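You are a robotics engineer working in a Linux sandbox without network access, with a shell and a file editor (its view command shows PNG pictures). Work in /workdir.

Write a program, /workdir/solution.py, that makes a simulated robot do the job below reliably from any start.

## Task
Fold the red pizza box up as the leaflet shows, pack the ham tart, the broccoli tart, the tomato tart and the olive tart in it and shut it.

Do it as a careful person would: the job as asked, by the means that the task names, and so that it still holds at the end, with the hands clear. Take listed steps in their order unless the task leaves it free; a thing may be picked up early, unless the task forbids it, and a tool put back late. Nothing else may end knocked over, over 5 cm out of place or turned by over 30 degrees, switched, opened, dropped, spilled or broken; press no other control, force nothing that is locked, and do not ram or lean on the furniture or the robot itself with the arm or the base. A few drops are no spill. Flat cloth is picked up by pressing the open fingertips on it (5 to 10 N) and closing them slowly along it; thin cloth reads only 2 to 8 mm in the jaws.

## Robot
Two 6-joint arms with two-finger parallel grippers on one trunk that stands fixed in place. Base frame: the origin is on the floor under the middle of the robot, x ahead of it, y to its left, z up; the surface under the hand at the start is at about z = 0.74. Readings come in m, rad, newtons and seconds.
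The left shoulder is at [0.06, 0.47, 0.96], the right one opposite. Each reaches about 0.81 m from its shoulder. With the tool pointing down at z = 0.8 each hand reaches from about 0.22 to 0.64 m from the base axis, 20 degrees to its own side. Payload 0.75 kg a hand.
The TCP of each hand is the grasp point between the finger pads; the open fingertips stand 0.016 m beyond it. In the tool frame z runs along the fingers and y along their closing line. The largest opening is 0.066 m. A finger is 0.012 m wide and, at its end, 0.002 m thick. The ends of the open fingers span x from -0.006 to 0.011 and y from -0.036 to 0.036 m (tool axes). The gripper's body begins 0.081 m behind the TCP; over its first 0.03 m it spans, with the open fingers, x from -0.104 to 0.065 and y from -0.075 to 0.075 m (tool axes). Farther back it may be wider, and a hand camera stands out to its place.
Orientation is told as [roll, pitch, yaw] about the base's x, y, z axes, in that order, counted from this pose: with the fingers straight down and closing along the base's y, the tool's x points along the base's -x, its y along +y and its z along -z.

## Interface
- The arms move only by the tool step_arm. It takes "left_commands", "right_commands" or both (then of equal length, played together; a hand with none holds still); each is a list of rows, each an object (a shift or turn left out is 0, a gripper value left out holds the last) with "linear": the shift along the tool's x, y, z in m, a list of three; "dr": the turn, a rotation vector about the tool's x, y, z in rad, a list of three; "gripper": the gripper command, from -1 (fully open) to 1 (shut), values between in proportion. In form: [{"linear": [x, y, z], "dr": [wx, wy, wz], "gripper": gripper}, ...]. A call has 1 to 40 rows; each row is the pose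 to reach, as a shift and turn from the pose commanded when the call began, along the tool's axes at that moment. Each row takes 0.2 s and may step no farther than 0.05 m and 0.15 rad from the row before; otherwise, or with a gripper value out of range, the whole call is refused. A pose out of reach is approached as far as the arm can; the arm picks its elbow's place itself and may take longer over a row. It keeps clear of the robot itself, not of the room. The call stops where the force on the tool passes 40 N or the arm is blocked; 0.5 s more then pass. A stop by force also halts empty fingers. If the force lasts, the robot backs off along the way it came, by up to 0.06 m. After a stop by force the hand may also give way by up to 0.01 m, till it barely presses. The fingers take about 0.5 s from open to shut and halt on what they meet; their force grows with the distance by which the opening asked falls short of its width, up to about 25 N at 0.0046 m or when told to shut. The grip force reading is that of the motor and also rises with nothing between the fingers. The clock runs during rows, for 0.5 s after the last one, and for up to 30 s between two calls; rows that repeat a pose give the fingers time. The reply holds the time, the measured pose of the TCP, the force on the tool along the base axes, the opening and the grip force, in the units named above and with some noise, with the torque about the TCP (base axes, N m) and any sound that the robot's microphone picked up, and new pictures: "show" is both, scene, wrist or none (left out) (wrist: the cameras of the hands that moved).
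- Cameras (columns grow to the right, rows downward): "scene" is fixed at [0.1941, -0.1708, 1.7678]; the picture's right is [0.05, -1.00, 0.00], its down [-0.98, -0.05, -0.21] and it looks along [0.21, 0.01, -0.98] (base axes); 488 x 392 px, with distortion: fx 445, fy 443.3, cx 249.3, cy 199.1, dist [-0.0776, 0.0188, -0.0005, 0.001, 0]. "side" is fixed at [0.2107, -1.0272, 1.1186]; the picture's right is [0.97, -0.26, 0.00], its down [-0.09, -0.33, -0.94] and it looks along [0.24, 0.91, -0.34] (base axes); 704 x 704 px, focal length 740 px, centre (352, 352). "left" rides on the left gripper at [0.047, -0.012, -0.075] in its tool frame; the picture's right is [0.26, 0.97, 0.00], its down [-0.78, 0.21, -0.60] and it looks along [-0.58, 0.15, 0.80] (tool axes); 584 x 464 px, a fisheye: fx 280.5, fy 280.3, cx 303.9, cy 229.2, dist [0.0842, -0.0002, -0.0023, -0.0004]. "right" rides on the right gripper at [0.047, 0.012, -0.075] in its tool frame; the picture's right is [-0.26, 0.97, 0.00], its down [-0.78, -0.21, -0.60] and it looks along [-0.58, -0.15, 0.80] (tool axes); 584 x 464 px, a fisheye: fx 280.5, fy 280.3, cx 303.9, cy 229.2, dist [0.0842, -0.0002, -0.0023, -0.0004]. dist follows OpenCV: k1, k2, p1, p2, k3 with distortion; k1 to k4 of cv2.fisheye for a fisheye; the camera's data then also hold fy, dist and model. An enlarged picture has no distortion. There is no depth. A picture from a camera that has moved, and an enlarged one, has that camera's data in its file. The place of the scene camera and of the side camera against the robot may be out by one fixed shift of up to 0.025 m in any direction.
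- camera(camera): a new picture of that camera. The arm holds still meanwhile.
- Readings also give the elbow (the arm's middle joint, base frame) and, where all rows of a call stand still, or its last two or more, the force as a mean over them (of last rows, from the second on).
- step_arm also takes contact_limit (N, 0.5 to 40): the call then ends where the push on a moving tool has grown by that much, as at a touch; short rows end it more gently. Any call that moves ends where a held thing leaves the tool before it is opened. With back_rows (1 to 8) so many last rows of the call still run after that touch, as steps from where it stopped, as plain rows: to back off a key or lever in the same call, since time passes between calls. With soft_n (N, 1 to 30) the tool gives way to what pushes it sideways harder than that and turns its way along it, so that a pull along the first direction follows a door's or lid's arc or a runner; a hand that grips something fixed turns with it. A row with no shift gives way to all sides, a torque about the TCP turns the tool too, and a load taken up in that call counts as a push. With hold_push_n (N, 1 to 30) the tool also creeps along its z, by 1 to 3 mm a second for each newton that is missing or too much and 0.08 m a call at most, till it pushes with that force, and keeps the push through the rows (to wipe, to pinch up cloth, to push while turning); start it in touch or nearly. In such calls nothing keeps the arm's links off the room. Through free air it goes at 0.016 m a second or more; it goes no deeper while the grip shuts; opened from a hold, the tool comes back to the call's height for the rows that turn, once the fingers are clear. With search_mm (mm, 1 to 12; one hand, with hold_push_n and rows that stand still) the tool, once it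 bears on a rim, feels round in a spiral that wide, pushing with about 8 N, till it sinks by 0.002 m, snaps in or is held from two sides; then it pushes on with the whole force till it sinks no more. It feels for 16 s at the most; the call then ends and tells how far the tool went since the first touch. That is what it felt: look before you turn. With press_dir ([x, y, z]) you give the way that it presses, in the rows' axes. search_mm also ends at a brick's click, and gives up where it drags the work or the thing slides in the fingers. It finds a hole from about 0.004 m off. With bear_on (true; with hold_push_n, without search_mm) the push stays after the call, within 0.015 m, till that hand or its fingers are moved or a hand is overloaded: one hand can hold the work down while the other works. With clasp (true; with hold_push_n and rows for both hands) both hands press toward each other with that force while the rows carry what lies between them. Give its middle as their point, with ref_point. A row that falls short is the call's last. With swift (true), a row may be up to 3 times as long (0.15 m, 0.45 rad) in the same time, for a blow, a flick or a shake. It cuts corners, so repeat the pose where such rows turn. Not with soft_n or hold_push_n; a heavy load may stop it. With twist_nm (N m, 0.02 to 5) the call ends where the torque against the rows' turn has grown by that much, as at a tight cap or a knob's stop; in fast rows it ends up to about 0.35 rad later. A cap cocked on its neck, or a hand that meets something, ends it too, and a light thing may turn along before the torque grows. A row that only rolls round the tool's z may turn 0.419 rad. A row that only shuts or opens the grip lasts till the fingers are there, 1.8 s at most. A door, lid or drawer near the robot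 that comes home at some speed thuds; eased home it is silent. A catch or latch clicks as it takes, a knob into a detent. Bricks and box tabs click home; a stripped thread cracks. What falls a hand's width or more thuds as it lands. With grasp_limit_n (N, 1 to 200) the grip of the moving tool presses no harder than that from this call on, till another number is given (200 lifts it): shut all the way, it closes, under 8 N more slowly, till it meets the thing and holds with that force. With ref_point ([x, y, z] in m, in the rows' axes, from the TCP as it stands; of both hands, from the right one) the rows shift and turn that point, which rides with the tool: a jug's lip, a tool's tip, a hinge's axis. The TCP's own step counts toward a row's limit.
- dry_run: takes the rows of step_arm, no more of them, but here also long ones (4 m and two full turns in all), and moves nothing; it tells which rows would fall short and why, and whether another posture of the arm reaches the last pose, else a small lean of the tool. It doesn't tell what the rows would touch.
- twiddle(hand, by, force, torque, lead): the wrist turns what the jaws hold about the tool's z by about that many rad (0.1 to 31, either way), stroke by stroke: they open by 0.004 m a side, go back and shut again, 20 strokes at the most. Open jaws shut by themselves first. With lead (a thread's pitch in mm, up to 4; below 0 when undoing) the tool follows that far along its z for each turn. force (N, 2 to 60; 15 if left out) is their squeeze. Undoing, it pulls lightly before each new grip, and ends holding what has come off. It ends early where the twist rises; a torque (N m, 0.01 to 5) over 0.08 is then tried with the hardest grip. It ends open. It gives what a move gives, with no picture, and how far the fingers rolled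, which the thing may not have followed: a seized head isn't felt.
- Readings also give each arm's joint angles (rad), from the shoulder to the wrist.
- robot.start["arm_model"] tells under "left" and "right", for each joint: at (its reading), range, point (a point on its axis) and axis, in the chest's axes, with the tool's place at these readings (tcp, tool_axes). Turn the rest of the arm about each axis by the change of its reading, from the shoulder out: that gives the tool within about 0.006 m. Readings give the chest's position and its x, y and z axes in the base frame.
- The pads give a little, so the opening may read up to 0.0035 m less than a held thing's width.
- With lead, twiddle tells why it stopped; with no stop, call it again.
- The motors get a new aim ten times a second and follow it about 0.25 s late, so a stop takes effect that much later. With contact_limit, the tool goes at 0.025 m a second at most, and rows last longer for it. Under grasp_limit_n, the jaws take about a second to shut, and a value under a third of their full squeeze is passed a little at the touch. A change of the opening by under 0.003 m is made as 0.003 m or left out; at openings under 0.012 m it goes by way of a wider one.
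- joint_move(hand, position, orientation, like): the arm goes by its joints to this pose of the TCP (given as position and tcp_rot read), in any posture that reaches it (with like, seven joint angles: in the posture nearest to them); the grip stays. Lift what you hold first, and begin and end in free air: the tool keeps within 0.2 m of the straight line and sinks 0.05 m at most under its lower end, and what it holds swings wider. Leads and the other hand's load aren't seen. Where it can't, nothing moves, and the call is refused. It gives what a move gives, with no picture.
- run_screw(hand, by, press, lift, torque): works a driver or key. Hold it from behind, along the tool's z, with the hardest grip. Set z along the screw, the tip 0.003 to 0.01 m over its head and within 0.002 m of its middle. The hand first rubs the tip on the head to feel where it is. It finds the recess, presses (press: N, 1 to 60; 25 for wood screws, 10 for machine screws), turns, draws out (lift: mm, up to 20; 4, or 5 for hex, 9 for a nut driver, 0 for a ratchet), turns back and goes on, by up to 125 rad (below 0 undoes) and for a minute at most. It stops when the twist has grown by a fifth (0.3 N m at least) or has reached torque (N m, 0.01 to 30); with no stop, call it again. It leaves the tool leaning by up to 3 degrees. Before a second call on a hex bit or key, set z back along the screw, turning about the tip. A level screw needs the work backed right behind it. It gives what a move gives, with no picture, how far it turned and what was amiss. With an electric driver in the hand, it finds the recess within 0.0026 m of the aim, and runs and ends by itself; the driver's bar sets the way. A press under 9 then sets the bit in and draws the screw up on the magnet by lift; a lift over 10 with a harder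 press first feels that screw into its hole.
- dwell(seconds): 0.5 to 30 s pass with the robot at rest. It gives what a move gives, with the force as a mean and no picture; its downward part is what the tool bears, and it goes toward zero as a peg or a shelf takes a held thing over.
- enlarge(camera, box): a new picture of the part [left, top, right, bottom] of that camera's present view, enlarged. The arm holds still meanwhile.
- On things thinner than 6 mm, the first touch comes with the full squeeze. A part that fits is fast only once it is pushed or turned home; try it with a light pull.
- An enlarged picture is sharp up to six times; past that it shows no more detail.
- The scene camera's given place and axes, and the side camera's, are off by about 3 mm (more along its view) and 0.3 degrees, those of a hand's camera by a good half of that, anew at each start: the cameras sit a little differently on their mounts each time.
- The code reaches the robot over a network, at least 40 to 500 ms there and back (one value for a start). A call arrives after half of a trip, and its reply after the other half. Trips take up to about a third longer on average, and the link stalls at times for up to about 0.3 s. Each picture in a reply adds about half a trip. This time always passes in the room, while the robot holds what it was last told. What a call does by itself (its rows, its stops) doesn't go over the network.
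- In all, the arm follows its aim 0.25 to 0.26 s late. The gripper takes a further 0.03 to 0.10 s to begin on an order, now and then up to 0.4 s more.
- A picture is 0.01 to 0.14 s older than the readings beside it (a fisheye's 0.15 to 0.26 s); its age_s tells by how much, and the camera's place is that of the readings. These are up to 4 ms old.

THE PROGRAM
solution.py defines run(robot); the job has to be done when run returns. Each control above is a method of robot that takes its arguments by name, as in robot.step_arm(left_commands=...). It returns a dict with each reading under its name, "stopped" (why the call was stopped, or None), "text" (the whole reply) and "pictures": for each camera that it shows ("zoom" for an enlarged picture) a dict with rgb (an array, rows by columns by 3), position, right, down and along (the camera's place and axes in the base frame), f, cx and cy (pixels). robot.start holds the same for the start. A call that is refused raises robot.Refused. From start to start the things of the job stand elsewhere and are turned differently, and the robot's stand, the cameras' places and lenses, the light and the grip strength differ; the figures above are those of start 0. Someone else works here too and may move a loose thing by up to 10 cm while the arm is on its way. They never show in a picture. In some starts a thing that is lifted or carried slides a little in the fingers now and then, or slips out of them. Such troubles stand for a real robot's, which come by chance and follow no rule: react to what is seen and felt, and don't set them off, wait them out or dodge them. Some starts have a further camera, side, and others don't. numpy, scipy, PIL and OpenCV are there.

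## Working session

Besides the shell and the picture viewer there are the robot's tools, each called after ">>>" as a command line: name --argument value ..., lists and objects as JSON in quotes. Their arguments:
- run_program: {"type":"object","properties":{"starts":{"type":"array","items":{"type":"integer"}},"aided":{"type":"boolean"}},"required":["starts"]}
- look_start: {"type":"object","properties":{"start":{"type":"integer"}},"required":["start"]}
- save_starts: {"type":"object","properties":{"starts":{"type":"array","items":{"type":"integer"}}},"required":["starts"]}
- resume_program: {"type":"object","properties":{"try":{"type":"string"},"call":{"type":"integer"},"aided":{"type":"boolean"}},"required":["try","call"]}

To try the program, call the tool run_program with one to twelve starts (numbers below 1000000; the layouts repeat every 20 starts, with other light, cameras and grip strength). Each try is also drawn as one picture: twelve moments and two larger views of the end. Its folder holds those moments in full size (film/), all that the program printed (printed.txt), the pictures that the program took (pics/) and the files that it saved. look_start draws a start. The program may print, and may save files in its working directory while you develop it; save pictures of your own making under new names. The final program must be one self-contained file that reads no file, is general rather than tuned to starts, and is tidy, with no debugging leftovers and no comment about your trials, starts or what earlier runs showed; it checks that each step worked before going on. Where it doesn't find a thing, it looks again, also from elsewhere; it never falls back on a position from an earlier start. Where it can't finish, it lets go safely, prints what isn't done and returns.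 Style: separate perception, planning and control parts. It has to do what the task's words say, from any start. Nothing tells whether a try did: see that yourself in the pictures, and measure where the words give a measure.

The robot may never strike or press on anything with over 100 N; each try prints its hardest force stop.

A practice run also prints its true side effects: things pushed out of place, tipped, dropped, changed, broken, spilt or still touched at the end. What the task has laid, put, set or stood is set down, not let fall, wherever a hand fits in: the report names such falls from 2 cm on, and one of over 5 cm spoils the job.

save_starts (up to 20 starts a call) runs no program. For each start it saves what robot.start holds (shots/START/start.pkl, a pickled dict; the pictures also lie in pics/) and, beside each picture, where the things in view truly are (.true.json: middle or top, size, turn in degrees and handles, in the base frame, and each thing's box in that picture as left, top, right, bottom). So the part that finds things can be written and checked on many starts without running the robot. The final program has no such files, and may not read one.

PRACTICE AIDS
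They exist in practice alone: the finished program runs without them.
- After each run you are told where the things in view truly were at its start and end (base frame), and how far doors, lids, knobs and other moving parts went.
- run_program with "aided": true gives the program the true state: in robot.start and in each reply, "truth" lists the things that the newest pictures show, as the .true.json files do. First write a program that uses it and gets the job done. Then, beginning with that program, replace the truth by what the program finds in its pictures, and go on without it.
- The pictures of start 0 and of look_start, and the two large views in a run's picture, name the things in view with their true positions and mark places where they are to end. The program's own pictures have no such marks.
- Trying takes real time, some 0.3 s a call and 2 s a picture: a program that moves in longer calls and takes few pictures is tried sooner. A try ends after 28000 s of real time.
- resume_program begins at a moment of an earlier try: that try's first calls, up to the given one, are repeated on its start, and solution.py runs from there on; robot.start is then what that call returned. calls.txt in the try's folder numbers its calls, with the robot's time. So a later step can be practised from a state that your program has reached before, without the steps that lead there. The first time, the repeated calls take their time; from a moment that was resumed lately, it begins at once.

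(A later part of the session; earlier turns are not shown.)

```bash
cd /workdir && cat dev/g_job.py
```

```text
# ---------------------------------------------------------------------------
# The job
# ---------------------------------------------------------------------------

# A crease that is bent beyond its elastic range keeps this share of the excess.
ELASTIC, KEPT = rad(15.5), 0.63
RAISED = rad(32)
TART_GRIP = 3.5
TABLE_MIDDLE = vec(0.4, -0.1, TABLE)
SIDES = ("left side", "right side")
EARS = ("left front ear", "right front ear", "left back ear", "right back ear")
# Where the box is best worked on at each stage (x, y), and how far it then extends in front of its middle.
FLAT_PLACE, HOOKED_PLACE, LOCKING_PLACE = (0.395, -0.24, 0.22), (0.40, -0.24, 0.17), (0.40, -0.24, 0.135)
WING_PLACE, PACKING_PLACE = (0.405, -0.225, 0.095), (0.385, -0.225, 0.095)


class Job:
    """The steps, each tried until a picture shows it done. The box is kept within limit, its blank's first extent."""

    def __init__(self, rig):
        self.rig = rig
        self.left, self.right = rig.left, rig.right
        self.box = None
        self.limit = None
        self.table_end = np.inf
        self.tarts = []

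    def steps(self):
        return [("find the blank", self.prepare),
                ("fold the sides up", self.fold_sides),
                ("turn the ears in", self.fold_ears),
                ("fold the front wall up", self.raise_front),
                ("lock the inner wall", self.lock_front),
                ("fold the wings and the flap", self.fold_lid_flaps),
                ("raise the back wall", self.raise_back),
                *[(f"pack the {name} tart", partial(self.pack_tart, name)) for name in TOPPINGS],
                ("shut the lid", self.shut_lid)]

    # -- moving about -------------------------------------------------------

    def park(self, arm):
        way = Way(vec(0.33, 0.27 if arm is self.left else -0.28, TABLE + 0.26), TOOL_DOWN)
        if np.linalg.norm(arm.goal.p - way.p) > 0.02:
            self.rig.travel(arm, way, max(way.p[2], arm.goal.p[2]), hold=0)

    def use(self, arm):
        """Make room for this arm."""
        self.park(self.right if arm is self.left else self.left)
        return arm

    def let_go(self):
        """Take the load off the hands that are down at the work, open them and draw them clear."""
        for arm in (self.left, self.right):
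            p, R = arm.pose()
            if p[2] < TABLE + 0.2:
                way = Way(p, R, min(arm.width + 14 * MM, OPEN))
                self.rig.move(arm, [way], hold=2, grasp_limit_n=200)
                self.rig.withdraw(arm, [arm.within_reach(way.shifted(Z * 30 * MM - R[:, 2] * 60 * MM))], speed=0.014)

    @contextmanager
    def attempt(self):
        """An action that is given up, with the hands clear, if something is in its way."""
        try:
            yield
        except Blocked as why:
            self.log("BLOCKED", why)
            self.let_go()

    # -- looking ------------------------------------------------------------

    def prepare(self):
        """Calibrate both arms on the flat blank; anew if it didn't lie still meanwhile."""
        for _ in range(3):
            self.box = self.overview(Box(TABLE_MIDDLE, 0.0))
            if all(self.calibrate_arm(self.use(arm)) for arm in (self.right, self.left)):
                before = self.box.p
                self.use(self.right)
                self.survey_front({})
                if np.linalg.norm(self.box.p - before) < 5 * MM:
                    self.limit = np.maximum(extent(self.box)[1], (0.55, -np.inf))
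                    return
            self.clear_view(self.left, self.right)
        raise Failure("the blank can't be made out")

    def clear_view(self, *arms):
        for arm in arms:
            way = Way(vec(0.28, 0.27 if arm is self.left else -0.08, TABLE + 0.26), TOOL_DOWN)
            self.rig.travel(arm, way, way.p[2])

    def overview(self, box):
        """Search the whole table for a box of this shape, with the scene camera."""
        view = View(self.rig.robot.camera(camera="scene")["pictures"]["scene"])
        guess = search_box(view, box, rad(np.arange(-180, 180, 4)), 0.5)
        return replace(fit_box(view, guess, (6, 4, 3, 2)).box, angles=box.angles)

    def calibrate_arm(self, arm):
        """True if the arm's pictures of the blank all agree afterwards."""
        rig, shots = self.rig, []
        for way in calibration_ways(arm.side, self.box):
            if arm.margin([way]) < 0.05:
                continue
            rig.travel(arm, way, TABLE + 0.12)
            view = rig.picture(arm)
            guess = search_box(view, self.box, self.box.heading + rad(np.arange(-10, 11, 2)), 0.08)
            seen = fit_box(view, guess, (20, 12, 8, 5, 3, 2), slack=8)
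            if len(seen.edges) > 60 and seen.share > 0.5:
                shots.append(Shot(arm.q, view, seen.edges))
        if len(shots) < 3:
            return False
        self.box, error = calibrate(arm, shots, self.box, arm is self.left)
        arm.goal = Way(*arm.pose())
        self.log("cal", arm.side, [len(s.edges) for s in shots], error, deg(arm.offset), arm.shift * 1000, arm.seat[:3] * 1000)
        if error > 1.5:
            arm.forget()
        return error <= 1.5

    def look(self, arm, way, ranges):
        """Update the box from a hand's picture and return that; the named creases may be anywhere in their ranges."""
        first = self.box.p
        for lost, aside in enumerate(np.array([(0, 0, 0), (0, 30, 30), (25, 0, 10), (-25, 40, 40)]) * MM):
            if lost == 2:
                self.clear_view(arm)
                self.box = self.overview(self.box)
            self.rig.travel(arm, arm.within_reach(way.shifted(aside + self.box.p - first)), HOVER + TIP)
            view = self.rig.picture(arm)
            seen = self.see(view, ranges)
            if seen.share > 0.55:
                angles = {name: np.clip(seen.box.angles[name], *span) for name, span in ranges.items()}
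                self.box = replace(self.box, p=seen.box.p, heading=seen.box.heading).bent(**angles)
                return view
            for name, angle in self.box.angles.items():
                if angle > 0:
                    ranges = {**self.near(name, 20, 10), **ranges}
        raise Failure("the box can't be made out")

    def near(self, name, below, above):
        """The range from so many degrees below a crease's known angle to so many above."""
        return {name: self.box.angles[name] + rad((-below, above))}

    def survey(self, flap, choice, ranges):
        self.look(self.right, flap.stance(self.box, 20 * MM, 0, choice[1], 0).overlook(), ranges)

    def survey_ear(self, name, sign, ranges):
        panel = PANELS[name]
        spot = self.box.at(0.6 * PANELS[panel.parent].hinge[0], panel.hinge[1] * 0.6, CARD)
        way = Stance(spot, self.box.R @ panel.out, sign).overlook()
        self.look(self.right, way, {**self.near(panel.parent, 12, 6), **ranges})

    def survey_front(self, ranges):
        self.survey(FLAPS["front wall"], (0, 1), ranges)

    # -- bending one crease -------------------------------------------------

    def stand(self, stance, width, roll=0.0, yaw=0.0, slant=0.0):
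        """Set the anchor finger down and press; returns the stance as it turned out."""
        rig, arm = self.rig, self.right
        high, *low = (stance.way(width, roll, yaw, height=h).shifted(stance.out * h * slant)
                      for h in vec(75, 34, 8) * MM)
        rig.travel(arm, high, high.p[2], hold=0)
        rig.approach(arm, low)
        rig.move(arm, [stance.way(width, roll, yaw), stance.way(width, roll, yaw, press=10)], speed=0.003)
        felt = stance.as_felt(arm)
        sunk = Z * (felt.anchor - stance.anchor)[2]
        arm.goal = arm.goal.shifted(sunk)
        return replace(stance, anchor=stance.anchor + sunk)

    def lift_flap(self, flap, choice, first, top_roll=rad(35), grip=10.0, pull=5.0, press=24.0):
        """Pinch a low flap by its edge and roll the hand, so that friction takes the edge along."""
        rig, arm = self.rig, self.right
        inset = min(flap.widest_inset(self.box, 2.5 * MM), 16 * MM)
        width = min(flap.opening(self.box, inset, first), OPEN)
        wide = min(width + 4 * MM, OPEN)
        stance = self.stand(flap.stance(self.box, inset, *choice), wide, first)
        rig.move(arm, [stance.way(wide, first, press=press), stance.way(width, first, squeeze=9 * MM, press=press)],
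                 hold=2, grasp_limit_n=grip)
        held = arm.width
        ways, roll = [], first
        while roll < top_roll:
            roll = min(top_roll, roll + min(0.05, 0.006 * (1 + len(ways))))
            span = held - inset * (1 - np.cos(roll)) - (inset * np.sin(roll)) ** 2 / (2 * (width - inset))
            ways.append(stance.way(span, roll, squeeze=9 * MM, press=press, pull=pull))
        rig.move(arm, ways, turn=0.14, hold=0)
        self.log("lift w", width * 1000, held * 1000, arm.width * 1000, self.true(flap.creases), self.where())
        stance, held = stance.as_felt(arm), arm.width
        rig.withdraw(arm, [stance.way(held, top_roll, squeeze=-3 * MM, press=8), stance.way(held + 3 * MM, top_roll),
                           stance.way(wide, top_roll, height=6 * MM), stance.way(wide, top_roll / 2, height=40 * MM),
                           stance.way(OPEN, height=85 * MM)], speed=0.012, grasp_limit_n=200)

    def overfold_flap(self, flap, choice, peak):
        """Squeeze a raised flap upright and roll it on over; True if that was all the way to the peak angle."""
        rig, arm = self.rig, self.right
        inset = min(flap.widest_inset(self.box, 3 * MM), flap.deepest)
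        final, peak = peak <= flap.highest_peak(inset), min(peak, flap.highest_peak(inset))
        stance = self.stand(flap.stance(self.box, inset, *choice), OPEN, slant=np.tan(FINGER_LEAN))
        bend, back = overfold_path(flap, self.box, stance, inset, peak)
        if not rig.move(arm, bend, speed=0.004, turn=0.05, hold=0, grasp_limit_n=200):
            rest = [way.eased(0.75) for way in bend[:-1] if way.width < arm.width] + [bend[-1].eased(0.75)]
            jammed = len(rest) > 0.7 * len(bend)
            final &= not jammed and rig.move(arm, rest, speed=0.004, turn=0.05, hold=0)
        moved = stance.as_felt(arm).anchor - stance.anchor  # dev
        self.log("over", inset * 1000, deg(peak), "w", arm.goal.width * 1000, arm.width * 1000, arm.grip_force, "a", stance.out @ moved * 1000, moved[2] * 1000, "F", arm.force[2], self.true(flap.creases), self.where())
        if final:
            rig.dwell(20)
            self.log("dwelt", self.true(flap.creases))
        rolled = arm.goal.R[:, 2] @ stance.out
        back = [way for way in back if np.sin(flap.away) < way.R[:, 2] @ stance.out < rolled + 0.06]
        off = [stance.way(OPEN, flap.away, height=h).shifted(-stance.out * h * np.tan(flap.away))
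               for h in (6 * MM, 90 * MM)]
        rig.withdraw(arm, [arm.goal.eased(0.5)] * 2 + back + off, speed=0.012)
        return final

    def fold_flap(self, name, rest, peak, place):
        """Bend a flap to about the peak angle, until it stays at the rest angle by itself."""
        flap = FLAPS[name]
        crease, riders = flap.creases[-1], [rider for rider in carried_by(name)[1:] if rider != "wall top"]
        self.log("==", name)
        self.survey(flap, best_stance(self.right, flap, self.box)[0], {})
        dips = cycle(rad((-2.3, -3.1, -1.8)))
        dip = next(dips)
        for _ in range(18):
            before, final = flap.angle(self.box), False
            if before > rest:
                return
            choice, cost = best_stance(self.right, flap, self.box)
            if cost > 4 or (extent(self.box)[1] > self.limit + 15 * MM).any():
                self.slide_box(*place)
                choice, cost = best_stance(self.right, flap, self.box)
            self.log("  stance", choice[0] * 1000, choice[1], deg(choice[2]), cost)
            with self.attempt():
                if before < RAISED:
                    self.lift_flap(flap, choice, dip)
                else:
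                    final = self.overfold_flap(flap, choice, peak)
            ranges = {crease: (max(self.box.angles[crease] - rad(8), 0.0), rad(102))}
            for rider in riders:
                ranges.update(self.near(rider, *((36, 4) if before > RAISED else (3, 3))))
            self.survey(flap, choice, ranges)
            if final:
                peak, rest = peak + min(rest + rad(3) - flap.angle(self.box), rad(5)), rest - rad(2)
            if flap.angle(self.box) < before + rad(4):
                dip = next(dips)
        raise Failure(f"the {name} won't stay folded")

    def fold_ear(self, name, rest, peak=rad(142)):
        """Turn an ear of an upright side in until it stays at the given angle."""
        def cost(sign):
            stance, _, steps = ear_sweep(self.box, name, sign, peak)
            return strain(self.right, [stance.way(width, EAR_ROLL, yaw) for width, yaw in steps])

        self.log("==", name)
        self.survey_ear(name, min((1, -1), key=cost), self.near(name, 16, 16))
        for _ in range(6):
            if self.box.angles[name] > rest:
                return
            sign = min((1, -1), key=cost)
            with self.attempt():
                rest -= rad(2) * self.sweep_ear(name, sign, peak)
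            self.survey_ear(name, sign, {name: (self.box.angles[name] - rad(20), rad(98))})
        raise Failure(f"the {name} won't stay folded")

    def sweep_ear(self, name, sign, peak):
        """One pinch at an ear; True if it went all the way to the peak angle."""
        rig, arm = self.rig, self.right
        stance, reached, steps = ear_sweep(self.box, name, sign, peak)
        stance = self.stand(stance, steps[0][0], EAR_ROLL, steps[0][1])
        path = [stance.way(width, EAR_ROLL, yaw, squeeze=2 * MM, press=24) for width, yaw in steps]
        final = rig.move(arm, path[::2] + path[-1:], speed=0.006, turn=0.12, hold=0) and reached > peak - rad(12)
        if final:
            rig.dwell(15)
        self.log("ear", deg(reached), arm.width * 1000, (stance.as_felt(arm).anchor - stance.anchor) * 1000, arm.force[2], self.true([name, PANELS[name].parent]))
        back = steps[::-1][:1 + int((reached - KEPT * (reached - ELASTIC)) / rad(3)) + 4]
        ways = [stance.way(width, EAR_ROLL, yaw, press=12) for width, yaw in back[2::3]]
        off = [stance.way(back[-1][0], EAR_ROLL, back[-1][1], height=h) for h in (6 * MM, 75 * MM)]
        rig.withdraw(arm, ways + off, speed=0.012)
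        return final and reached > peak - rad(2)

    def slide_box(self, x, y, length):
        """Slide the box square to a place, or as near as leaves room for so much of it in front."""
        walls = [name for name in SIDES if self.box.angles[name] > rad(72)]
        for tolerance in (10 * MM, 25 * MM):
            turn = -self.box.heading if walls else 0.0
            places = [self.box] + slide_path(self.box, x, min(y, self.limit[1] - length), turn, self.limit)
< truncated lines 283-382 >
...("front wall") + ["left side"]), self.where())
        rig.move(arm, [path[-1].shifted(-Z * 3 * MM, force=-Z * 12)], speed=0.002, hold=2)
        rig.dwell(3)
        self.log("clamp", (arm.pose()[0] - way.p) * 1000, arm.width * 1000, arm.force[2], self.true(carried_by("front wall") + ["left side"]), self.where())
        self.box = self.box.bent(**{"front wall": rad(90), "wall top": rad(60), "inner wall": rad(120)},
                                 **dict.fromkeys((*SIDES, *EARS[:2]), rad(88)))

    def press_tabs(self):
        """Press on the fold with the left hand, harder and harder, until both tabs click."""
        rig, arm = self.rig, self.left
        shoulder = arm.kin.shoulder
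        self.look(arm, fold_press(self.box, shoulder, rad(32), 100 * MM).shifted(vec(-40, 110, 0) * MM, width=OPEN), {})
        tilt = min(rad((48, 52, 56)), key=lambda a: a + strain(arm, [fold_press(self.box, shoulder, a, -30 * MM)]))
        way = partial(fold_press, self.box, shoulder, tilt)
        rig.move(arm, [way(30 * MM)])
        rig.approach(arm, [way(8 * MM)], speed=0.006)
        rig.move(arm, [way(), way(press=25)], speed=0.003)
        clicks = rig.clicks
        rig.move(self.right, [self.right.goal], hold=5, grasp_limit_n=12)
        for press in (32, 38, 44, 49):
            done = not rig.move(arm, [way(press=press)], hold=3) or rig.clicks >= clicks + 2
            self.log("press", press, deg(tilt), (arm.pose()[0] - arm.goal.p) * 1000, arm.force[2], self.right.width * 1000, self.true(carried_by("front wall")))
            if done:
                break
        rig.withdraw(arm, [way(), way(30 * MM)], speed=0.01)

    def fold_lid_flaps(self):
        """The flap is left springy: pressing on the front wall from inside, it keeps the lid shut."""
        for name in ("right wing", "left wing"):
            self.slide_box(*WING_PLACE)
            self.fold_flap(name, rad(85), rad(152), WING_PLACE)
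        self.slide_box(*PACKING_PLACE)
        self.fold_flap("flap", rad(46), rad(90), PACKING_PLACE)
        self.slide_box(*PACKING_PLACE)

    def look_from_front(self, ranges):
        return self.look(self.left, front_view(self.box), ranges)

    def raise_back(self):
        for rest in rad((78, 82, 84)):
            self.use(self.right)
            for name in EARS[2:]:
                self.fold_ear(name, rest)
            self.survey(FLAPS["flap"], best_stance(self.right, FLAPS["flap"], self.box)[0], self.near("flap", 8, 8))
            with self.attempt():
                self.swing_lid_up()
            self.look_from_front({"back wall": rad((0, 70)), "lid": rad((-4, 50)), **self.near("flap", 12, 6)})
            if self.box.angles["back wall"] > rad(20):
                return
        raise Failure("the back wall won't stay up")

    def swing_lid_up(self):
        """The left hand holds the tray down while the right one lifts the lid by its flap."""
        rig, left, right, box = self.rig, self.left, self.right, self.box
        rig.travel(left, side_hold(box, 20 * MM, 80 * MM), TABLE + 0.13, hold=0)
        rig.approach(left, [side_hold(box, 20 * MM, 30 * MM)])
        rig.move(left, [side_hold(box, 20 * MM)], speed=0.01)
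        rig.move(left, [side_hold(box, 0.0)], hold=3)
        rig.move(left, [side_hold(box, 0.0, press=16)], hold=2)
        back, lid, flap = (deg(box.angles[name]) for name in ("back wall", "lid", "flap"))
        arc = [lid_at(box, a, np.interp(a - back, (0, 8), (lid, 8 + lid / 2)), flap - (a - back) / 6)
               for a in np.linspace(back, 92, 19)]
        sign = min((1, -1), key=lambda sign: strain(right, [flap_grip(b, sign, 0.0) for b in arc]))
        rig.travel(right, flap_grip(box, sign, 25 * MM, 50 * MM), TABLE + 0.12, hold=0)
        rig.approach(right, [flap_grip(box, sign, 25 * MM)])
        rig.move(right, [flap_grip(box, sign, 0.0)], hold=3)
        rig.move(right, [flap_grip(b, sign, 0.0) for b in arc], speed=0.015)
        rig.dwell(15)
        self.log("lifted", left.width * 1000, right.width * 1000, (right.pose()[0] - right.goal.p) * 1000, (left.pose()[0] - left.goal.p) * 1000, self.true(["back wall", "lid", "flap"]))
        back_down = [flap_grip(lid_at(box, a, a / 5 - 8), sign, 0.0) for a in (80, 70, 60, 50)]
        rig.move(right, back_down, speed=0.015, hold=0)
        rig.move(right, [flap_grip(lid_at(box, 50, 2), sign, 25 * MM, off) for off in (0, 0, 70 * MM)], speed=0.015)
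        rig.move(left, [side_hold(box, 0.0), *[side_hold(box, 16 * MM, off) for off in (0, 0, 80 * MM)]], speed=0.02)
        self.box = lid_at(box, 36, 8)

    # -- shutting -----------------------------------------------------------

    def shut_lid(self):
        self.use(self.left)
        self.look_from_front({**self.near("back wall", 10, 10), **self.near("lid", 10, 10)})
        for _ in range(4):
            with self.attempt():
                if lid_slope(self.box) < rad(166):
                    self.lower_lid()
                    self.tuck_flap()
                self.press_lid()
            self.park(self.right)
            sprung = {name: (KEPT * (self.box.angles[name] - ELASTIC), rad(93)) for name in ("back wall", "lid")}
            self.look_from_front({**sprung, "flap": rad((30, 90))})
            if lid_slope(self.box) > rad(177):
                return self.park(self.left)
        raise Failure("the lid won't stay shut")

    def lower_lid(self):
        """The left hand holds the tray down while the right one pushes the lid over from behind."""
        rig, left, right, box = self.rig, self.left, self.right, self.box
        rig.approach(left, [rim_press(box, 10 * MM)], speed=0.03)
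        rig.move(left, [rim_press(box, 0, press) for press in (0, 10, 20)], speed=0.004)
        start, *stages = raising_stages(box)
        rig.travel(right, start.shifted(-box.R @ Y * 0.08), TABLE + 0.26, hold=0)
        rig.approach(right, [start], speed=0.03)
        for ways in stages:
            rig.move(right, ways, speed=0.01)
            self.rep("fork")
            rig.check(left, right)
        rig.withdraw(left, [rim_press(box), *[rim_press(box, 4 * MM).shifted(box.R @ Y * off) for off in (0, 0.07)]],
                     speed=0.015)
        self.box = lid_at(box, 90, 69)
        rig.move(right, [lid_straddle(self.box, 4)], speed=0.008)
        rig.settle(right)
        self.rep("69")

    def tuck_flap(self):
        """The left hand bends the flap in behind the front wall while the right one lowers the lid."""
        rig, left, right, box = self.rig, self.left, self.right, self.box
        self.look_from_front({**self.near("back wall", 40, 1), **self.near("lid", 30, 14), "flap": rad((34, 68))})
        if lid_slope(self.box) < rad(150) or np.linalg.norm(self.box.p - box.p) > 14 * MM:
            raise Blocked("the lid hasn't come down")
        out, rest = box.R @ Y, deg(self.box.angles["flap"])
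        near = flap_tuck(lid_at(box, 90, 69, rest), 31 * MM, 30 * MM, off=15 * MM)
        rig.approach(left, [near.shifted(out * 0.03), near], speed=0.02)
        for on_flap, on_lid in tuck_stages(box, rest):
            rig.play({left: [on_flap], right: [on_lid]}, speed=0.005)
            self.rep("tuck")
        tucked = left.goal.eased(0)
        rig.play({left: [tucked.shifted(out * off) for off in (15 * MM, 60 * MM)],
                  right: [lid_straddle(lid_at(box, 90, a), 12) for a in (81, 83)]}, speed=0.012)
        self.rep("83")
        rig.check(right, tolerance=8 * MM)
        self.box = lid_at(box, 88, 87, 90)
        view = self.look_from_front(self.near("lid", 8, 6))
        contrast = rim_contrast(view, self.box)
        self.box = lid_at(box, 90, 83, 92)
        self.log("rim", contrast * 100)
        if contrast < 0.13:
            raise Blocked("the flap is outside the front wall")

    def press_lid(self):
        """Press the lid home, and keep it there until its creases have set."""
        rig, arm, box = self.rig, self.right, self.box
        off = Z * 0.09 - box.R @ Y * 0.03
        if np.linalg.norm(arm.goal.p - lid_straddle(box, 0).p) > 0.03:
            rig.travel(arm, lid_straddle(box, 0).shifted(off), TABLE + 0.2)
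            rig.approach(arm, [lid_straddle(box, 0).shifted(off / 10)])
        rig.move(arm, [lid_straddle(lid_at(box, 89, a), 15) for a in (86, 89, 93)], speed=0.004)
        self.rep("93")
        rig.dwell(15)
        self.box = lid_at(box, 89, 92, 88)
        rig.withdraw(arm, [arm.goal.eased(0), arm.goal.eased(0).shifted(off)])

    # -- packing ------------------------------------------------------------

    def in_tray(self, tart):
        return np.abs((tart.top - self.box.p) @ self.box.R)[:2].max() < 85 * MM

    def note_tarts(self, view):
        """Remember the tarts in a picture, in place of older sightings of the same spots."""
        seen = see_tarts(view)
        self.saw_tarts(view, seen)
        if len(seen) > 2 and np.isinf(self.table_end):
            self.table_end = np.median([tart.top[1] for tart in seen]) + 0.24
        kept = [old for old in self.tarts if all(np.linalg.norm(old.top - new.top) > 45 * MM for new in seen)]
        self.tarts = seen + kept
        return seen

    def plan_pick(self, tart):
        """The arm to take a tart, its grip, and whether it can carry the tart straight into the box."""
        others = [other.top for other in self.tarts if np.linalg.norm(other.top - tart.top) > 45 * MM]
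        grip, cost = best_tart_grip(self.right, tart.top, others, self.box, rad((0, 8, -8, -16)))
        if cost < 2.5:
            return self.right, grip, True
        plans = {arm: best_tart_grip(arm, tart.top, others, self.box) for arm in (self.left, self.right)}
        arm = min(plans, key=lambda arm: plans[arm][1])
        if plans[arm][1] > 100:
            raise Failure(f"the {tart.name} tart is out of reach")
        return arm, plans[arm][0], False

    def inspect(self, tart):
        """Hover over a tart, ready to take it; returns it as seen from there, or None if it is gone."""
        arm, grip, _ = self.plan_pick(tart)
        self.rig.travel(self.use(arm), tart_grip(tart.top, *grip).shifted(Z * 60 * MM), HOVER + TIP)
        self.tarts = [other for other in self.tarts if other is not tart]
        seen = self.note_tarts(self.rig.picture(arm))
        return next((other for other in seen if np.linalg.norm(other.top - tart.top) < 25 * MM), None)

    def find_tart(self, name):
        """Look for a tart from one place after another; any on the side table beyond the group is not ours."""
        for doubtful in (False, True):
            for side, way in SURVEYS:
                arm = self.use(self.rig.arms[side])
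                self.rig.travel(arm, way, way.p[2])
                for tart in self.note_tarts(self.rig.picture(arm)):
                    if (tart.name == name or doubtful and not self.in_tray(tart)) and tart.top[1] < self.table_end:
                        tart = self.inspect(tart)
                        if tart and tart.name == name:
                            return tart
        raise Failure(f"the {name} tart is nowhere to be seen")

    def relay_spot(self):
        """A bare place that both hands reach, at the height of a tart's top."""
        self.rig.travel(self.use(self.left), RELAY_SURVEY, RELAY_SURVEY.p[2])
        view = self.rig.picture(self.left)
        self.note_tarts(view)

        def cost(spot):
            gaps = [np.linalg.norm((tart.top - spot)[:2]) for tart in self.tarts] + [spot[1] - extent(self.box)[1][1]]
            reach = max(np.linalg.norm((spot - arm.kin.shoulder)[:2]) for arm in (self.left, self.right))
            awkward = 4 * max(0.0, reach - 0.57) + abs(spot[0] - 0.32)
            return bareness(view, spot) + 30 * max(0.0, 0.085 - min(gaps)) + awkward

        spot = min(RELAY_SPOTS, key=cost)
        on_slate = view.sample(view.yellow, view.project(spot + disc(20 * MM, 4 * MM))).mean() < 0.13
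        return spot + Z * (TART_HEIGHT + SLATE * on_slate)

    def tray_spot(self, tart):
        """A free place for a tart in the box as that stands now, at the height of its top."""
        self.use(self.right)
        self.survey_front({**self.near("back wall", 6, 6), **self.near("lid", 6, 6)})
        others = [other.top for other in self.tarts if other is not tart]
        places = [self.box.at(*place, CARD + TART_HEIGHT) for place in TART_PLACES]
        return max(places, key=lambda place: min([np.linalg.norm(place - top) for top in others] + [56 * MM]))

    def move_tart(self, tart, plan, spot):
        """Take a tart lightly and set it down with its top at a spot; False if it was missed or lost."""
        rig = self.rig
        arm, (yaw, pitch), direct = plan
        top = vec(*tart.top[:2], np.clip(tart.top[2], TABLE + TART_HEIGHT, TABLE + TART_HEIGHT + SLATE) - MM)
        take = tart_grip(top, yaw, pitch)
        others = [other.top for other in self.tarts if other is not tart]
        grip, _ = best_tart_grip(arm, spot, others, self.box, [0.0 if direct else pitch])
        put = tart_grip(spot - Z * 3 * MM, *grip, width=0.0)
        rig.travel(self.use(arm), take.shifted(Z * 35 * MM), top[2] + 50 * MM)
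        rig.settle(arm)
        held = rig.move(arm, [take], speed=0.008)
        if held:
            rig.move(arm, [replace(take, width=0.0)], hold=8, grasp_limit_n=TART_GRIP)
            held = arm.width > 1.5 * TART_RADIUS
        self.log("take", tart.name, arm.side, deg(yaw), deg(pitch), (arm.pose()[0] - take.p) * 1000, arm.width * 1000, arm.grip_force)
        if held:
            height = TABLE + TART_HEIGHT + (RIM + 12 * MM if direct or self.in_tray(tart) else 45 * MM)
            held = rig.travel(arm, put.shifted(Z * (height - put.p[2])), height) and arm.width > 1.5 * TART_RADIUS
        if held:
            rig.settle(arm)
            held = rig.move(arm, [put.shifted(Z * 12 * MM)], speed=0.014, hold=0) and rig.move(arm, [put], speed=0.004)
        self.log("put", held, deg(grip[0]), (arm.pose()[0] - put.p) * 1000, arm.width * 1000, self.where())
        rig.move(arm, [replace(arm.goal, width=OPEN)], hold=3)
        rig.move(arm, [arm.goal.shifted(Z * 80 * MM)], speed=0.014, grasp_limit_n=200)
        self.tarts = [other for other in self.tarts if other is not tart]
        return held

    def pack_tart(self, name):
        """Bring a tart into the box, if need be by way of a place where the right hand can take it over."""
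        tart = None
        for _ in range(8):
            tart = tart or self.find_tart(name)
            plan = _, _, direct = self.plan_pick(tart)
            spot = self.tray_spot(tart) if direct else self.relay_spot()
            tart = self.inspect(tart)
            if tart and self.move_tart(tart, plan, spot):
                tart = self.inspect(Tart(spot, name, 0.0))
                if tart and self.in_tray(tart):
                    return
            else:
                tart = None
        raise Failure(f"the {name} tart could not be packed")
```

```bash
cd /workdir && cat dev/c_see.py
```

```text
# ---------------------------------------------------------------------------
# Perception
# ---------------------------------------------------------------------------


class View:
    """A picture, the camera's lens and pose, and how red each pixel is."""

    FINGER = np.array([(x, y, z) for z, xs, ys in ((19, (-7, 10), (-2, 4)), (-62, (-26, 25), (5, 44)))
                       for x in xs for y in ys]) * MM

    def __init__(self, picture):
        self.lens, self.rgb = picture, np.asarray(picture["rgb"])
        self.p = np.array(picture["position"], float)
        u, _, vt = np.linalg.svd(np.stack([picture[k] for k in ("right", "down", "along")], axis=1))
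        self.R = u @ vt
        self.pivot = self.p
        self.log = np.log(cv2.GaussianBlur(self.rgb.astype(np.float32), (0, 0), 0.7) + 8)
        self.red = self.log @ np.float32([1, -2, 1])
        self.yellow = self.log @ np.float32([0, 1, -1])
        self.clear = np.ones(self.red.shape, np.uint8)

    def mask_hand(self, p, R, width):
        """Leave out the fingers of the hand that carries the camera, and the lens's dark rim."""
        rows, columns = np.indices(self.clear.shape)
        self.clear[np.hypot(columns - self.lens["cx"], rows - self.lens["cy"]) > 1.15 * self.lens["f"]] = 0
        t = np.linspace(0, 1, 9)[:, None, None, None]
        for sign in (1, -1):
            corners = (self.FINGER + Y * width / 2) * (1, sign, 1)
            chords = (corners[:, None] * t + corners * (1 - t)).reshape(-1, 3)
            hull = cv2.convexHull(self.project(p + chords @ R.T).astype(np.int32))
            cv2.fillConvexPoly(self.clear, hull, 0)

    @cached_property
    def card(self):
        """1 where a pixel is the card's red, -1 where it isn't, 0 where that can't be told."""
        return np.float32(np.clip((self.red - 0.3) / 0.2, -1, 1) * self.clear)

    @cached_property
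    def groove(self):
        """Above 0 along thin lines that are less red than both their sides."""
        depth = cv2.morphologyEx(self.red, cv2.MORPH_BLACKHAT, cv2.getStructuringElement(cv2.MORPH_ELLIPSE, (13, 13)))
        return np.float32(np.clip((depth - 0.2) / 0.2, -0.6, 1.5) * self.clear)

    def pixels(self, local):
        lens, x, y, z = self.lens, local[..., 0], local[..., 1], local[..., 2]
        if lens.get("model") == "fisheye":
            r = np.hypot(x, y) + 1e-12
            t = np.arctan2(r, z)
            scale = t * np.polyval([*lens["dist"][::-1], 1], np.minimum(t, 1.5) ** 2) / r
            x, y = x * scale, y * scale
        else:
            z = np.maximum(z, 1e-3)
            x, y = x / z, y / z
            if lens.get("dist") is not None:
                k1, k2, p1, p2, k3 = lens["dist"]
                r2 = np.minimum(x * x + y * y, 1.5)
                scale = 1 + r2 * (k1 + r2 * (k2 + r2 * k3))
                x, y = (x * scale + 2 * p1 * x * y + p2 * (r2 + 2 * x * x),
                        y * scale + 2 * p2 * x * y + p1 * (r2 + 2 * y * y))
        return np.stack([lens["f"] * x + lens["cx"], lens.get("fy", lens["f"]) * y + lens["cy"]], axis=-1)

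    def project(self, points):
        return self.pixels((points - self.p) @ self.R)

    def sample(self, image, pixels, outside=0.0):
        return map_coordinates(image, [pixels[..., 1], pixels[..., 0]], order=1, cval=outside, output=float)

    def sees(self, pixels):
        return self.sample(self.clear, pixels) > 0.99


@dataclass
class Edges:
    """Points on the box's edges, with where and which way round they show in a picture.

    A valley is the inside of a crease: there only the shading changes, not the colour.
    """

    points: np.ndarray
    panels: np.ndarray
    pixels: np.ndarray
    normals: np.ndarray
    valleys: np.ndarray

    def __getitem__(self, which):
        return Edges(*(column[which] for column in vars(self).values()))

    def __len__(self):
        return len(self.points)

    def moved(self, shifts):
        return replace(self, pixels=self.pixels + self.normals * shifts[:, None])

    def lines(self, offsets):
        """For each point, the pixels at these distances across the edge."""
        return self.pixels[:, None] + self.normals[:, None] * offsets[:, None]

    def misfit(self, view, box, p, R):
        """Distance in pixels from each edge as seen to the box as a camera at p, R would see it."""
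        local = (box.place(self.points, self.panels) - p) @ R
        return ((view.pixels(local) - self.pixels) * self.normals).sum(1)


def silhouette(view, box):
    """The pixels that the box's red faces would cover."""
    mask = np.zeros(view.red.shape, np.uint8)
    for p, R, outline in zip(*box.frames(), FINE_OUTLINES):
        face = outline + Z * np.copysign(CARD / 2, (view.p - p) @ R[:, 2])
        cv2.fillPoly(mask, [np.round(16 * view.project(p + face @ R.T)).astype(np.int32)], 1, shift=4)
    return mask


def expected_edges(view, box, names=NAMES):
    """The rims of the red faces that are in plain sight and stand out from what is beyond them."""
    chosen = np.isin(EDGE_PANELS, [NAMES.index(name) for name in names])
    flat, out, panels, kinds = (column[chosen] for column in (EDGE_POINTS, EDGE_NORMALS, EDGE_PANELS, EDGE_KINDS))
    sight = np.einsum("ni,nij->nj", view.p - box.place(flat, panels), box.frames()[1][panels])
    distance = np.linalg.norm(sight, axis=1)
    facing = sight[:, 2] / distance
    bends = vec(0, *box.angles.values())[panels]
    valleys = (kinds == OWN_CREASE) & (facing > 0.2) & (bends > rad(6))
    flat = flat + CARD / 2 * (np.outer(np.sign(facing), Z) - out * (valleys * np.tan(bends / 2))[:, None])
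    points = box.place(flat, panels)
    pixels = view.project(points)
    along = view.project(box.place(flat + np.cross(Z, out) * MM, panels)) - pixels
    normals = along[:, ::-1] * (1, -1) / np.linalg.norm(along, axis=1)[:, None]
    across = ((view.project(box.place(flat + out * MM, panels)) - pixels) * normals).sum(1)
    normals *= np.sign(across)[:, None]
    plain = view.sees(pixels) & ~box.hides(view.p, points, panels) & (np.abs(facing) > 0.07)
    cut_shows = (kinds == CUT) & ((sight * out).sum(1) * CARD * view.lens["f"] / distance ** 2 > 1)
    skyline = view.sample(silhouette(view, box), pixels + 1.5 * normals) < 0.5
    return Edges(flat, panels, pixels, normals, valleys)[plain & (valleys | cut_shows | skyline)]


def edge_steps(view, edges, reach):
    """How sharply the red falls off, or the shading changes, at each half pixel within reach of the edges."""
    offsets = np.arange(-reach - 2.5, reach + 2.51, 0.5)
    lines = edges.lines(offsets)

    def both_sides(image):
        values = np.where(view.sees(lines), view.sample(image, lines), np.nan)
        smooth = (values[:, :-2] + values[:, 1:-1] + values[:, 2:]) / 3
        return smooth[:, :-6], smooth[:, 6:]

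    inside, beyond = both_sides(view.red)
    shading = 3 * np.abs(np.subtract(*both_sides(view.log[..., 1]))) * (beyond > 0.3)
    steps = np.where(edges.valleys[:, None], shading, inside - beyond) * (inside > 0.3)
    return offsets[4:-4], np.nan_to_num(steps)


def measured_edges(view, edges, reach):
    """Those expected edges that show within reach, moved to where they do."""
    offsets, steps = edge_steps(view, edges, reach)
    rows = np.arange(len(edges))
    peak = (steps[:, 1:-1] >= steps[:, :-2]) & (steps[:, 1:-1] > steps[:, 2:])
    nearness = 1 - 0.4 * np.abs(offsets[1:-1]) / reach
    best = (np.minimum(steps[:, 1:-1], 0.6) * peak * nearness).argmax(1) + 1
    before, top, after = (steps[rows, best + k] for k in (-1, 0, 1))
    shift = offsets[best] + 0.25 * (before - after) / np.minimum(before - 2 * top + after, -1e-6)
    found = (top > 0.2) & peak[rows, best - 1]
    return sharpened(view, edges.moved(shift)[found])


def sharpened(view, edges):
    """Red bleeds into shadows, so move each edge to where the colour is halfway between its two sides."""
    lines = edges.lines(np.arange(-4, 2.6, 0.5))
    colours = np.stack([view.sample(view.rgb[..., k], lines) for k in range(3)], axis=-1)
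    colours -= colours[:, -2:].mean(1, keepdims=True)
    inside = colours[:, :2].mean(1, keepdims=True)
    share = np.clip((colours * inside).sum(2) / ((inside ** 2).sum(2) + 1e-6), 0, 1)
    return edges.moved(share.sum(1) / 2 - 4.25)


def robust_solve(misfit, start, spread, scale, rounds=3):
    """Gauss-Newton on pixel misfits, heeding outliers little; each unknown is drawn toward 0."""
    x = start.copy()
    for _ in range(rounds):
        r = misfit(x)
        J = np.stack([(misfit(x + 1e-6 * e) - r) / 1e-6 for e in np.eye(len(x))], axis=1)
        weight = 0.25 / (1 + (r / scale) ** 2) ** 2
        information = J.T @ (J * weight[:, None]) + np.diag(spread ** -2.0)
        x -= np.linalg.solve(information, J.T @ (r * weight) + x / spread ** 2)
    return x


@dataclass
class Sighting:
    """The box as fitted to a picture, the edges that agree, and their share of those expected."""

    box: Box
    edges: Edges
    share: float


def fit_box(view, box, reaches, ranges=(), slack=1.0, names=NAMES):
    """Fit the box's place and its creases' angles to the edges in a picture.

    Creases with a range may turn freely, the others hardly. Slack scales how
    far the camera's height and lean are distrusted.
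    """
    creases = [name for name in NAMES[1:] if name in ranges or abs(box.angles[name]) > 0.01]
    spread = vec(0.03, 0.03, 1.5 * MM * slack, 0.2, rad(0.4) * slack, rad(0.4) * slack,
                 *(np.ptp(ranges[name]) / 3 if name in ranges else rad(1.5) for name in creases))

    def state(x):
        angles = {name: box.angles[name] + change for name, change in zip(creases, x[6:])}
        lean = rot_x(x[4]) @ rot_y(x[5])
        return (Box(box.p + x[:3], box.heading + x[3], {**box.angles, **angles}),
                view.pivot + lean @ (view.p - view.pivot), lean @ view.R)

    x, leaned = np.zeros(len(spread)), copy(view)
    for reach in reaches:
        fitted, leaned.p, leaned.R = state(x)
        expected = expected_edges(leaned, fitted, names)
        edges = measured_edges(view, expected, reach)
        x = robust_solve(lambda x: edges.misfit(view, *state(x)), x, spread, max(1.0, reach / 2))
    edges = edges[np.abs(edges.misfit(view, *state(x))) < 1.2]
    return Sighting(state(x)[0], edges, (~edges.valleys).sum() / max((~expected.valleys).sum(), 50))


def likeness(view, box):
    """How well the box's red faces, and the bare cut edges that run across them, explain a picture."""
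    shifts, turns = (column[EDGE_PANELS] for column in box.frames())
    points = shifts + np.einsum("nij,nj->ni", turns, EDGE_POINTS)
    sight = view.p - points
    areas = np.einsum("ni,nij,nj->n", sight, turns, EDGE_NORMALS) / np.linalg.norm(sight, axis=1) ** 3
    shown = (areas > 0) & (EDGE_KINDS == CUT)
    shown[shown] = ~box.hides(view.p, points[shown], EDGE_PANELS[shown])
    mask, pixels = silhouette(view, box), view.project(points[shown])
    cuts = (areas[shown] * view.sample(mask, pixels) * view.sample(view.groove, pixels)).sum()
    return cv2.mean(view.card, mask)[0] * cv2.countNonZero(mask) + cuts * 8 * MM * CARD * view.lens["f"] ** 2


def scan_creases(view, box, ranges, usual):
    """Set one crease after another to the angle in its range that explains the picture best.

    Where a panel doesn't show, its crease goes to the usual angle. A crease is
    also tried with a later one turning the other way, which keeps that panel's slope.
    """
    def merit(trial):
        return likeness(view, trial) - 100 * sum(abs(trial.angles[name] - usual[name]) for name in ranges)

    for name in sorted(ranges, key=NAMES.index):
        trials = [box.bent(**{name: angle}) for angle in np.arange(*ranges[name], rad(2))]
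        for later in ranges.keys() & set(carried_by(name)[1:]):
            if PANELS[later].out @ PANELS[name].out > 0.5:
                slope = box.angles[name] + box.angles[later]
                trials += [box.bent(**{name: angle, later: slope - angle}) for angle in np.arange(*ranges[name], rad(2))
                           if ranges[later][0] < slope - angle < ranges[later][1]]
        box = max([box] + trials, key=merit)
    return box


def search_box(view, box, headings, radius):
    """The box moved to where, within radius of its place, its red shape fits the picture best."""
    cell, half = 4 * MM, 100
    count = int(radius / cell) + half
    dx, dy = np.meshgrid(*[np.arange(-count, count + 1) * cell] * 2)
    pixels = view.project(np.stack([box.p[0] + dx, box.p[1] + dy, np.full_like(dx, TABLE)], axis=-1))
    seen = view.sees(pixels)
    red = np.clip((view.sample(view.red - np.median(view.red), pixels) - 0.3) / 0.25, 0, 1) * seen
    inside, beside = np.float32(red - 0.35 * seen), np.float32(red)
    best = (-np.inf, box)
    for heading in headings:
        shape = np.zeros((2 * half + 1, 2 * half + 1), np.float32)
        for outline in replace(box, heading=heading).outlines():
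            rays = outline - view.p
            shadow = view.p + rays * ((TABLE - view.p[2]) / np.minimum(rays[:, 2:], -0.02))
            cv2.fillConvexPoly(shape, np.round((shadow - box.p)[:, :2] / cell + half).astype(np.int32), 1)
        rim = cv2.dilate(shape, np.ones((9, 9))) - shape
        score = cv2.matchTemplate(inside, shape, cv2.TM_CCORR) - 2 * cv2.matchTemplate(beside, rim, cv2.TM_CCORR)
        _, top, _, place = cv2.minMaxLoc(score)
        if top > best[0]:
            shift = (vec(*place, 0) - (count - half) * (X + Y)) * cell
            best = (top, replace(box, p=box.p + shift, heading=heading))
    return best[1]


def see_box(view, box, ranges):
    """Find the box near its last place or else farther off; the named creases may be anywhere in their ranges."""
    usual = {name: np.clip(box.angles[name], *span) for name, span in ranges.items()}
    last = replace(box.bent(**usual), p=vec(*box.p[:2], TABLE))
    middle = last.bent(**{name: np.mean(span) for name, span in ranges.items()})
    moved = {panel for name, span in ranges.items() if np.ptp(span) > rad(35) for panel in carried_by(name)}

    def starts():
        shifted = fit_box(view, last, (20, 12, 6, 3), names=set(NAMES) - moved).box
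        yield from (replace(shifted, angles=guess.angles) for guess in (last, middle))
        yield last
        for guess in (last, middle):
            found = search_box(view, guess, last.heading + rad(np.arange(-45, 46, 3)), 0.13)
            yield replace(fit_box(view, found, (12, 6, 3), names=set(NAMES) - moved).box, angles=guess.angles)

    sightings = []
    for guess in starts():
        for reaches in ((8, 5, 3), (3, 2)):
            seen = fit_box(view, scan_creases(view, guess, ranges, usual), reaches, ranges)
            guess = replace(seen.box, p=vec(*seen.box.p[:2], TABLE), angles=guess.angles)
            guess = guess.bent(**{name: np.clip(seen.box.angles[name], *span) for name, span in ranges.items()})
        sightings.append(seen)
        best = max(sightings, key=lambda seen: likeness(view, seen.box))
        if len(sightings) > 1 and best.share > 0.8:
            break
    return best


def rim_contrast(view, box):
    """How much the shading changes across the top of the front wall: hardly, where the lid's flap covers it."""
    x, y = np.meshgrid(np.arange(-40, 41, 4), np.arange(-8, 12))
    flat = np.stack([x, y, np.zeros_like(x)], axis=-1) * MM
    top = box.point("wall top", *PANELS["inner wall"].hinge[:2], -CARD / 2)
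    return np.ptp(view.sample(view.log[..., 0], view.project(top + flat @ box.R.T)).mean(1))


@dataclass
class Shot:
    """A wrist picture of the flat blank, for calibrating the arm that took it."""

    q: np.ndarray
    view: View
    edges: Edges


def calibrate(arm, shots, box, box_known):
    """Find the arm's joint offsets and its camera's seat; returns the box and the misfit in pixels."""
    shift, place = (6 * MM, 1e-5) if box_known else (2 * MM, 0.03)
    spread = vec(*[0.05] * 6, *[shift] * 3, *[2 * MM] * 3, *[0.004] * 3, place, place, 3 * place)

    def apply(x):
        arm.offset, arm.shift, arm.seat = x[:6], x[6:9], x[9:15]
        return replace(box, p=box.p + vec(*x[15:17], 0), heading=box.heading + x[17])

    def misfit(x):
        moved = apply(x)
        return np.concatenate([s.edges.misfit(s.view, moved, *arm.camera(s.q)) for s in shots])

    x = np.zeros(len(spread))
    for scale in (40, 6, 2):
        x = robust_solve(misfit, x, spread, scale)
    error = np.median(np.abs(misfit(x)))
    return apply(x), error


TART_RADIUS, TART_HEIGHT, SLATE = 27 * MM, 22 * MM, 8 * MM
TART_TOP = TABLE + TART_HEIGHT + SLATE / 2
# How red or green each topping is beside the filling, and how fully it covers the tart's middle.
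TOPPINGS = {"ham": (1.5, 0.07), "broccoli": (-0.62, 0.14), "tomato": (0.9, 0.72), "olive": (0.05, 0.04)}


@dataclass
class Tart:
    """The middle of a tart's top, its topping, and how clearly it showed (0 to 1)."""

    top: np.ndarray
    name: str
    clarity: float


def ring(count):
    angles = np.arange(count) * 2 * np.pi / count
    return np.stack([np.cos(angles), np.sin(angles), np.zeros(count)], axis=1)


def disc(radius, step):
    x, y = np.meshgrid(*[np.arange(-radius, radius + step / 2, step)] * 2)
    return np.stack([x, y, np.zeros_like(x)], axis=-1)[np.hypot(x, y) <= radius]


def yellow_discs(view):
    """Places within the arms' reach where a patch of a tart's size is yellower than all round it."""
    cell = 2 * MM
    x, y = np.meshgrid(np.arange(0.16, 0.76, cell), np.arange(-0.46, 0.44, cell))
    grid = np.stack([x, y, np.full_like(x, TART_TOP)], axis=-1)
    pixels = view.project(grid)
    yellow = cv2.GaussianBlur(view.sample(view.yellow, pixels), (0, 0), 1)
    inner, outer = (np.where(view.sees(pixels), image, np.nan) for image in (cv2.dilate(yellow, None), yellow))

    def at(image, offset):
        return np.roll(image, -np.round(offset[1::-1] / cell).astype(int), axis=(0, 1))

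    score = np.mean([np.nan_to_num(np.clip(at(inner, 19 * MM * d) - at(outer, 33 * MM * d), -0.1, 0.2))
                     for d in ring(16)], axis=0)
    score = cv2.GaussianBlur(score, (0, 0), 2)
    return grid[(score == cv2.dilate(score, np.ones((31, 31)))) & (score > 0.08)]


def tell_topping(view, top, R):
    """Name a tart's topping, and say how much it stands out from the yellow filling."""
    spots = disc(18 * MM, MM)
    pixels = view.project(top + spots @ R.T)
    colours = np.stack([view.sample(view.log[..., k], pixels) for k in range(3)], axis=1)
    golden = colours @ vec(1, 1, -1)
    colours -= np.median(colours[golden >= np.percentile(golden, 70)], axis=0)
    strength = np.linalg.norm(colours, axis=1)
    topping = colours[strength >= np.percentile(strength, 80)].mean(0)
    contrast = np.linalg.norm(topping) + 1e-9
    cover = np.percentile(strength[np.linalg.norm(spots, axis=1) < 10 * MM], 20)
    traits = vec(topping @ vec(1, -2, 1), cover) / contrast
    name = min(TOPPINGS, key=lambda name: np.linalg.norm((traits - TOPPINGS[name]) * (1, 3)))
    return name, contrast * view.sees(pixels).all()


def fit_tart(view, guess):
    """Fit a circle, which may lean, to the crust's rim."""
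    def state(x):
        return vec(guess[0], guess[1], TART_TOP) + x[:3], rot_x(x[3]) @ rot_y(x[4])

    def misfit(x):
        top, R = state(x)
        hits = view.p + rays * ((top - view.p) @ R[:, 2] / (rays @ R[:, 2]))[:, None]
        return (np.linalg.norm(hits - top, axis=1) - TART_RADIUS) / MM

    x, spokes = np.zeros(5), ring(60)
    for reach in (10, 6, 4):
        top, R = state(x)
        radii = TART_RADIUS + np.arange(-reach - 2, reach + 2.1, 0.5) * MM
        points = top + (spokes[:, None] * radii[:, None]) @ R.T
        pixels = view.project(points)
        yellow = np.where(view.sees(pixels), view.sample(view.yellow, pixels), np.nan)
        steps = np.nan_to_num(sum(yellow[:, k:k - 8] - yellow[:, k + 5:len(radii) + k - 3] for k in range(4)) / 4)
        found = steps.max(1) > 0.08
        rays = points[np.arange(len(spokes)), steps.argmax(1) + 4][found] - view.p
        x = robust_solve(misfit, x, vec(0.02, 0.02, 3 * MM, 0.15, 0.15), reach / 2.5)
    top, R = state(x)
    name, contrast = tell_topping(view, top, R)
    return Tart(top, name, (np.abs(misfit(x)) < 2).sum() / len(spokes) * min(1.0, contrast / 0.25))


def see_tarts(view):
    """The tarts that a picture shows from near by and from above, the clearest first."""
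    tarts = [fit_tart(view, guess) for guess in yellow_discs(view)
             if np.linalg.norm(view.p - guess) < 0.45 and unit(view.p - guess)[2] > 0.5]
    return sorted((tart for tart in tarts if tart.clarity > 0.5), key=lambda tart: -tart.clarity)


def bareness(view, spot):
    """How much the colour varies round a spot of the table: little where nothing lies and no edge runs."""
    pixels = view.project(spot + disc(48 * MM, 4 * MM))
    if not view.sees(pixels).all():
        return np.inf
    return np.ptp(np.percentile(view.sample(view.yellow, pixels), (3, 97))) + view.sample(view.red, pixels).max()
```

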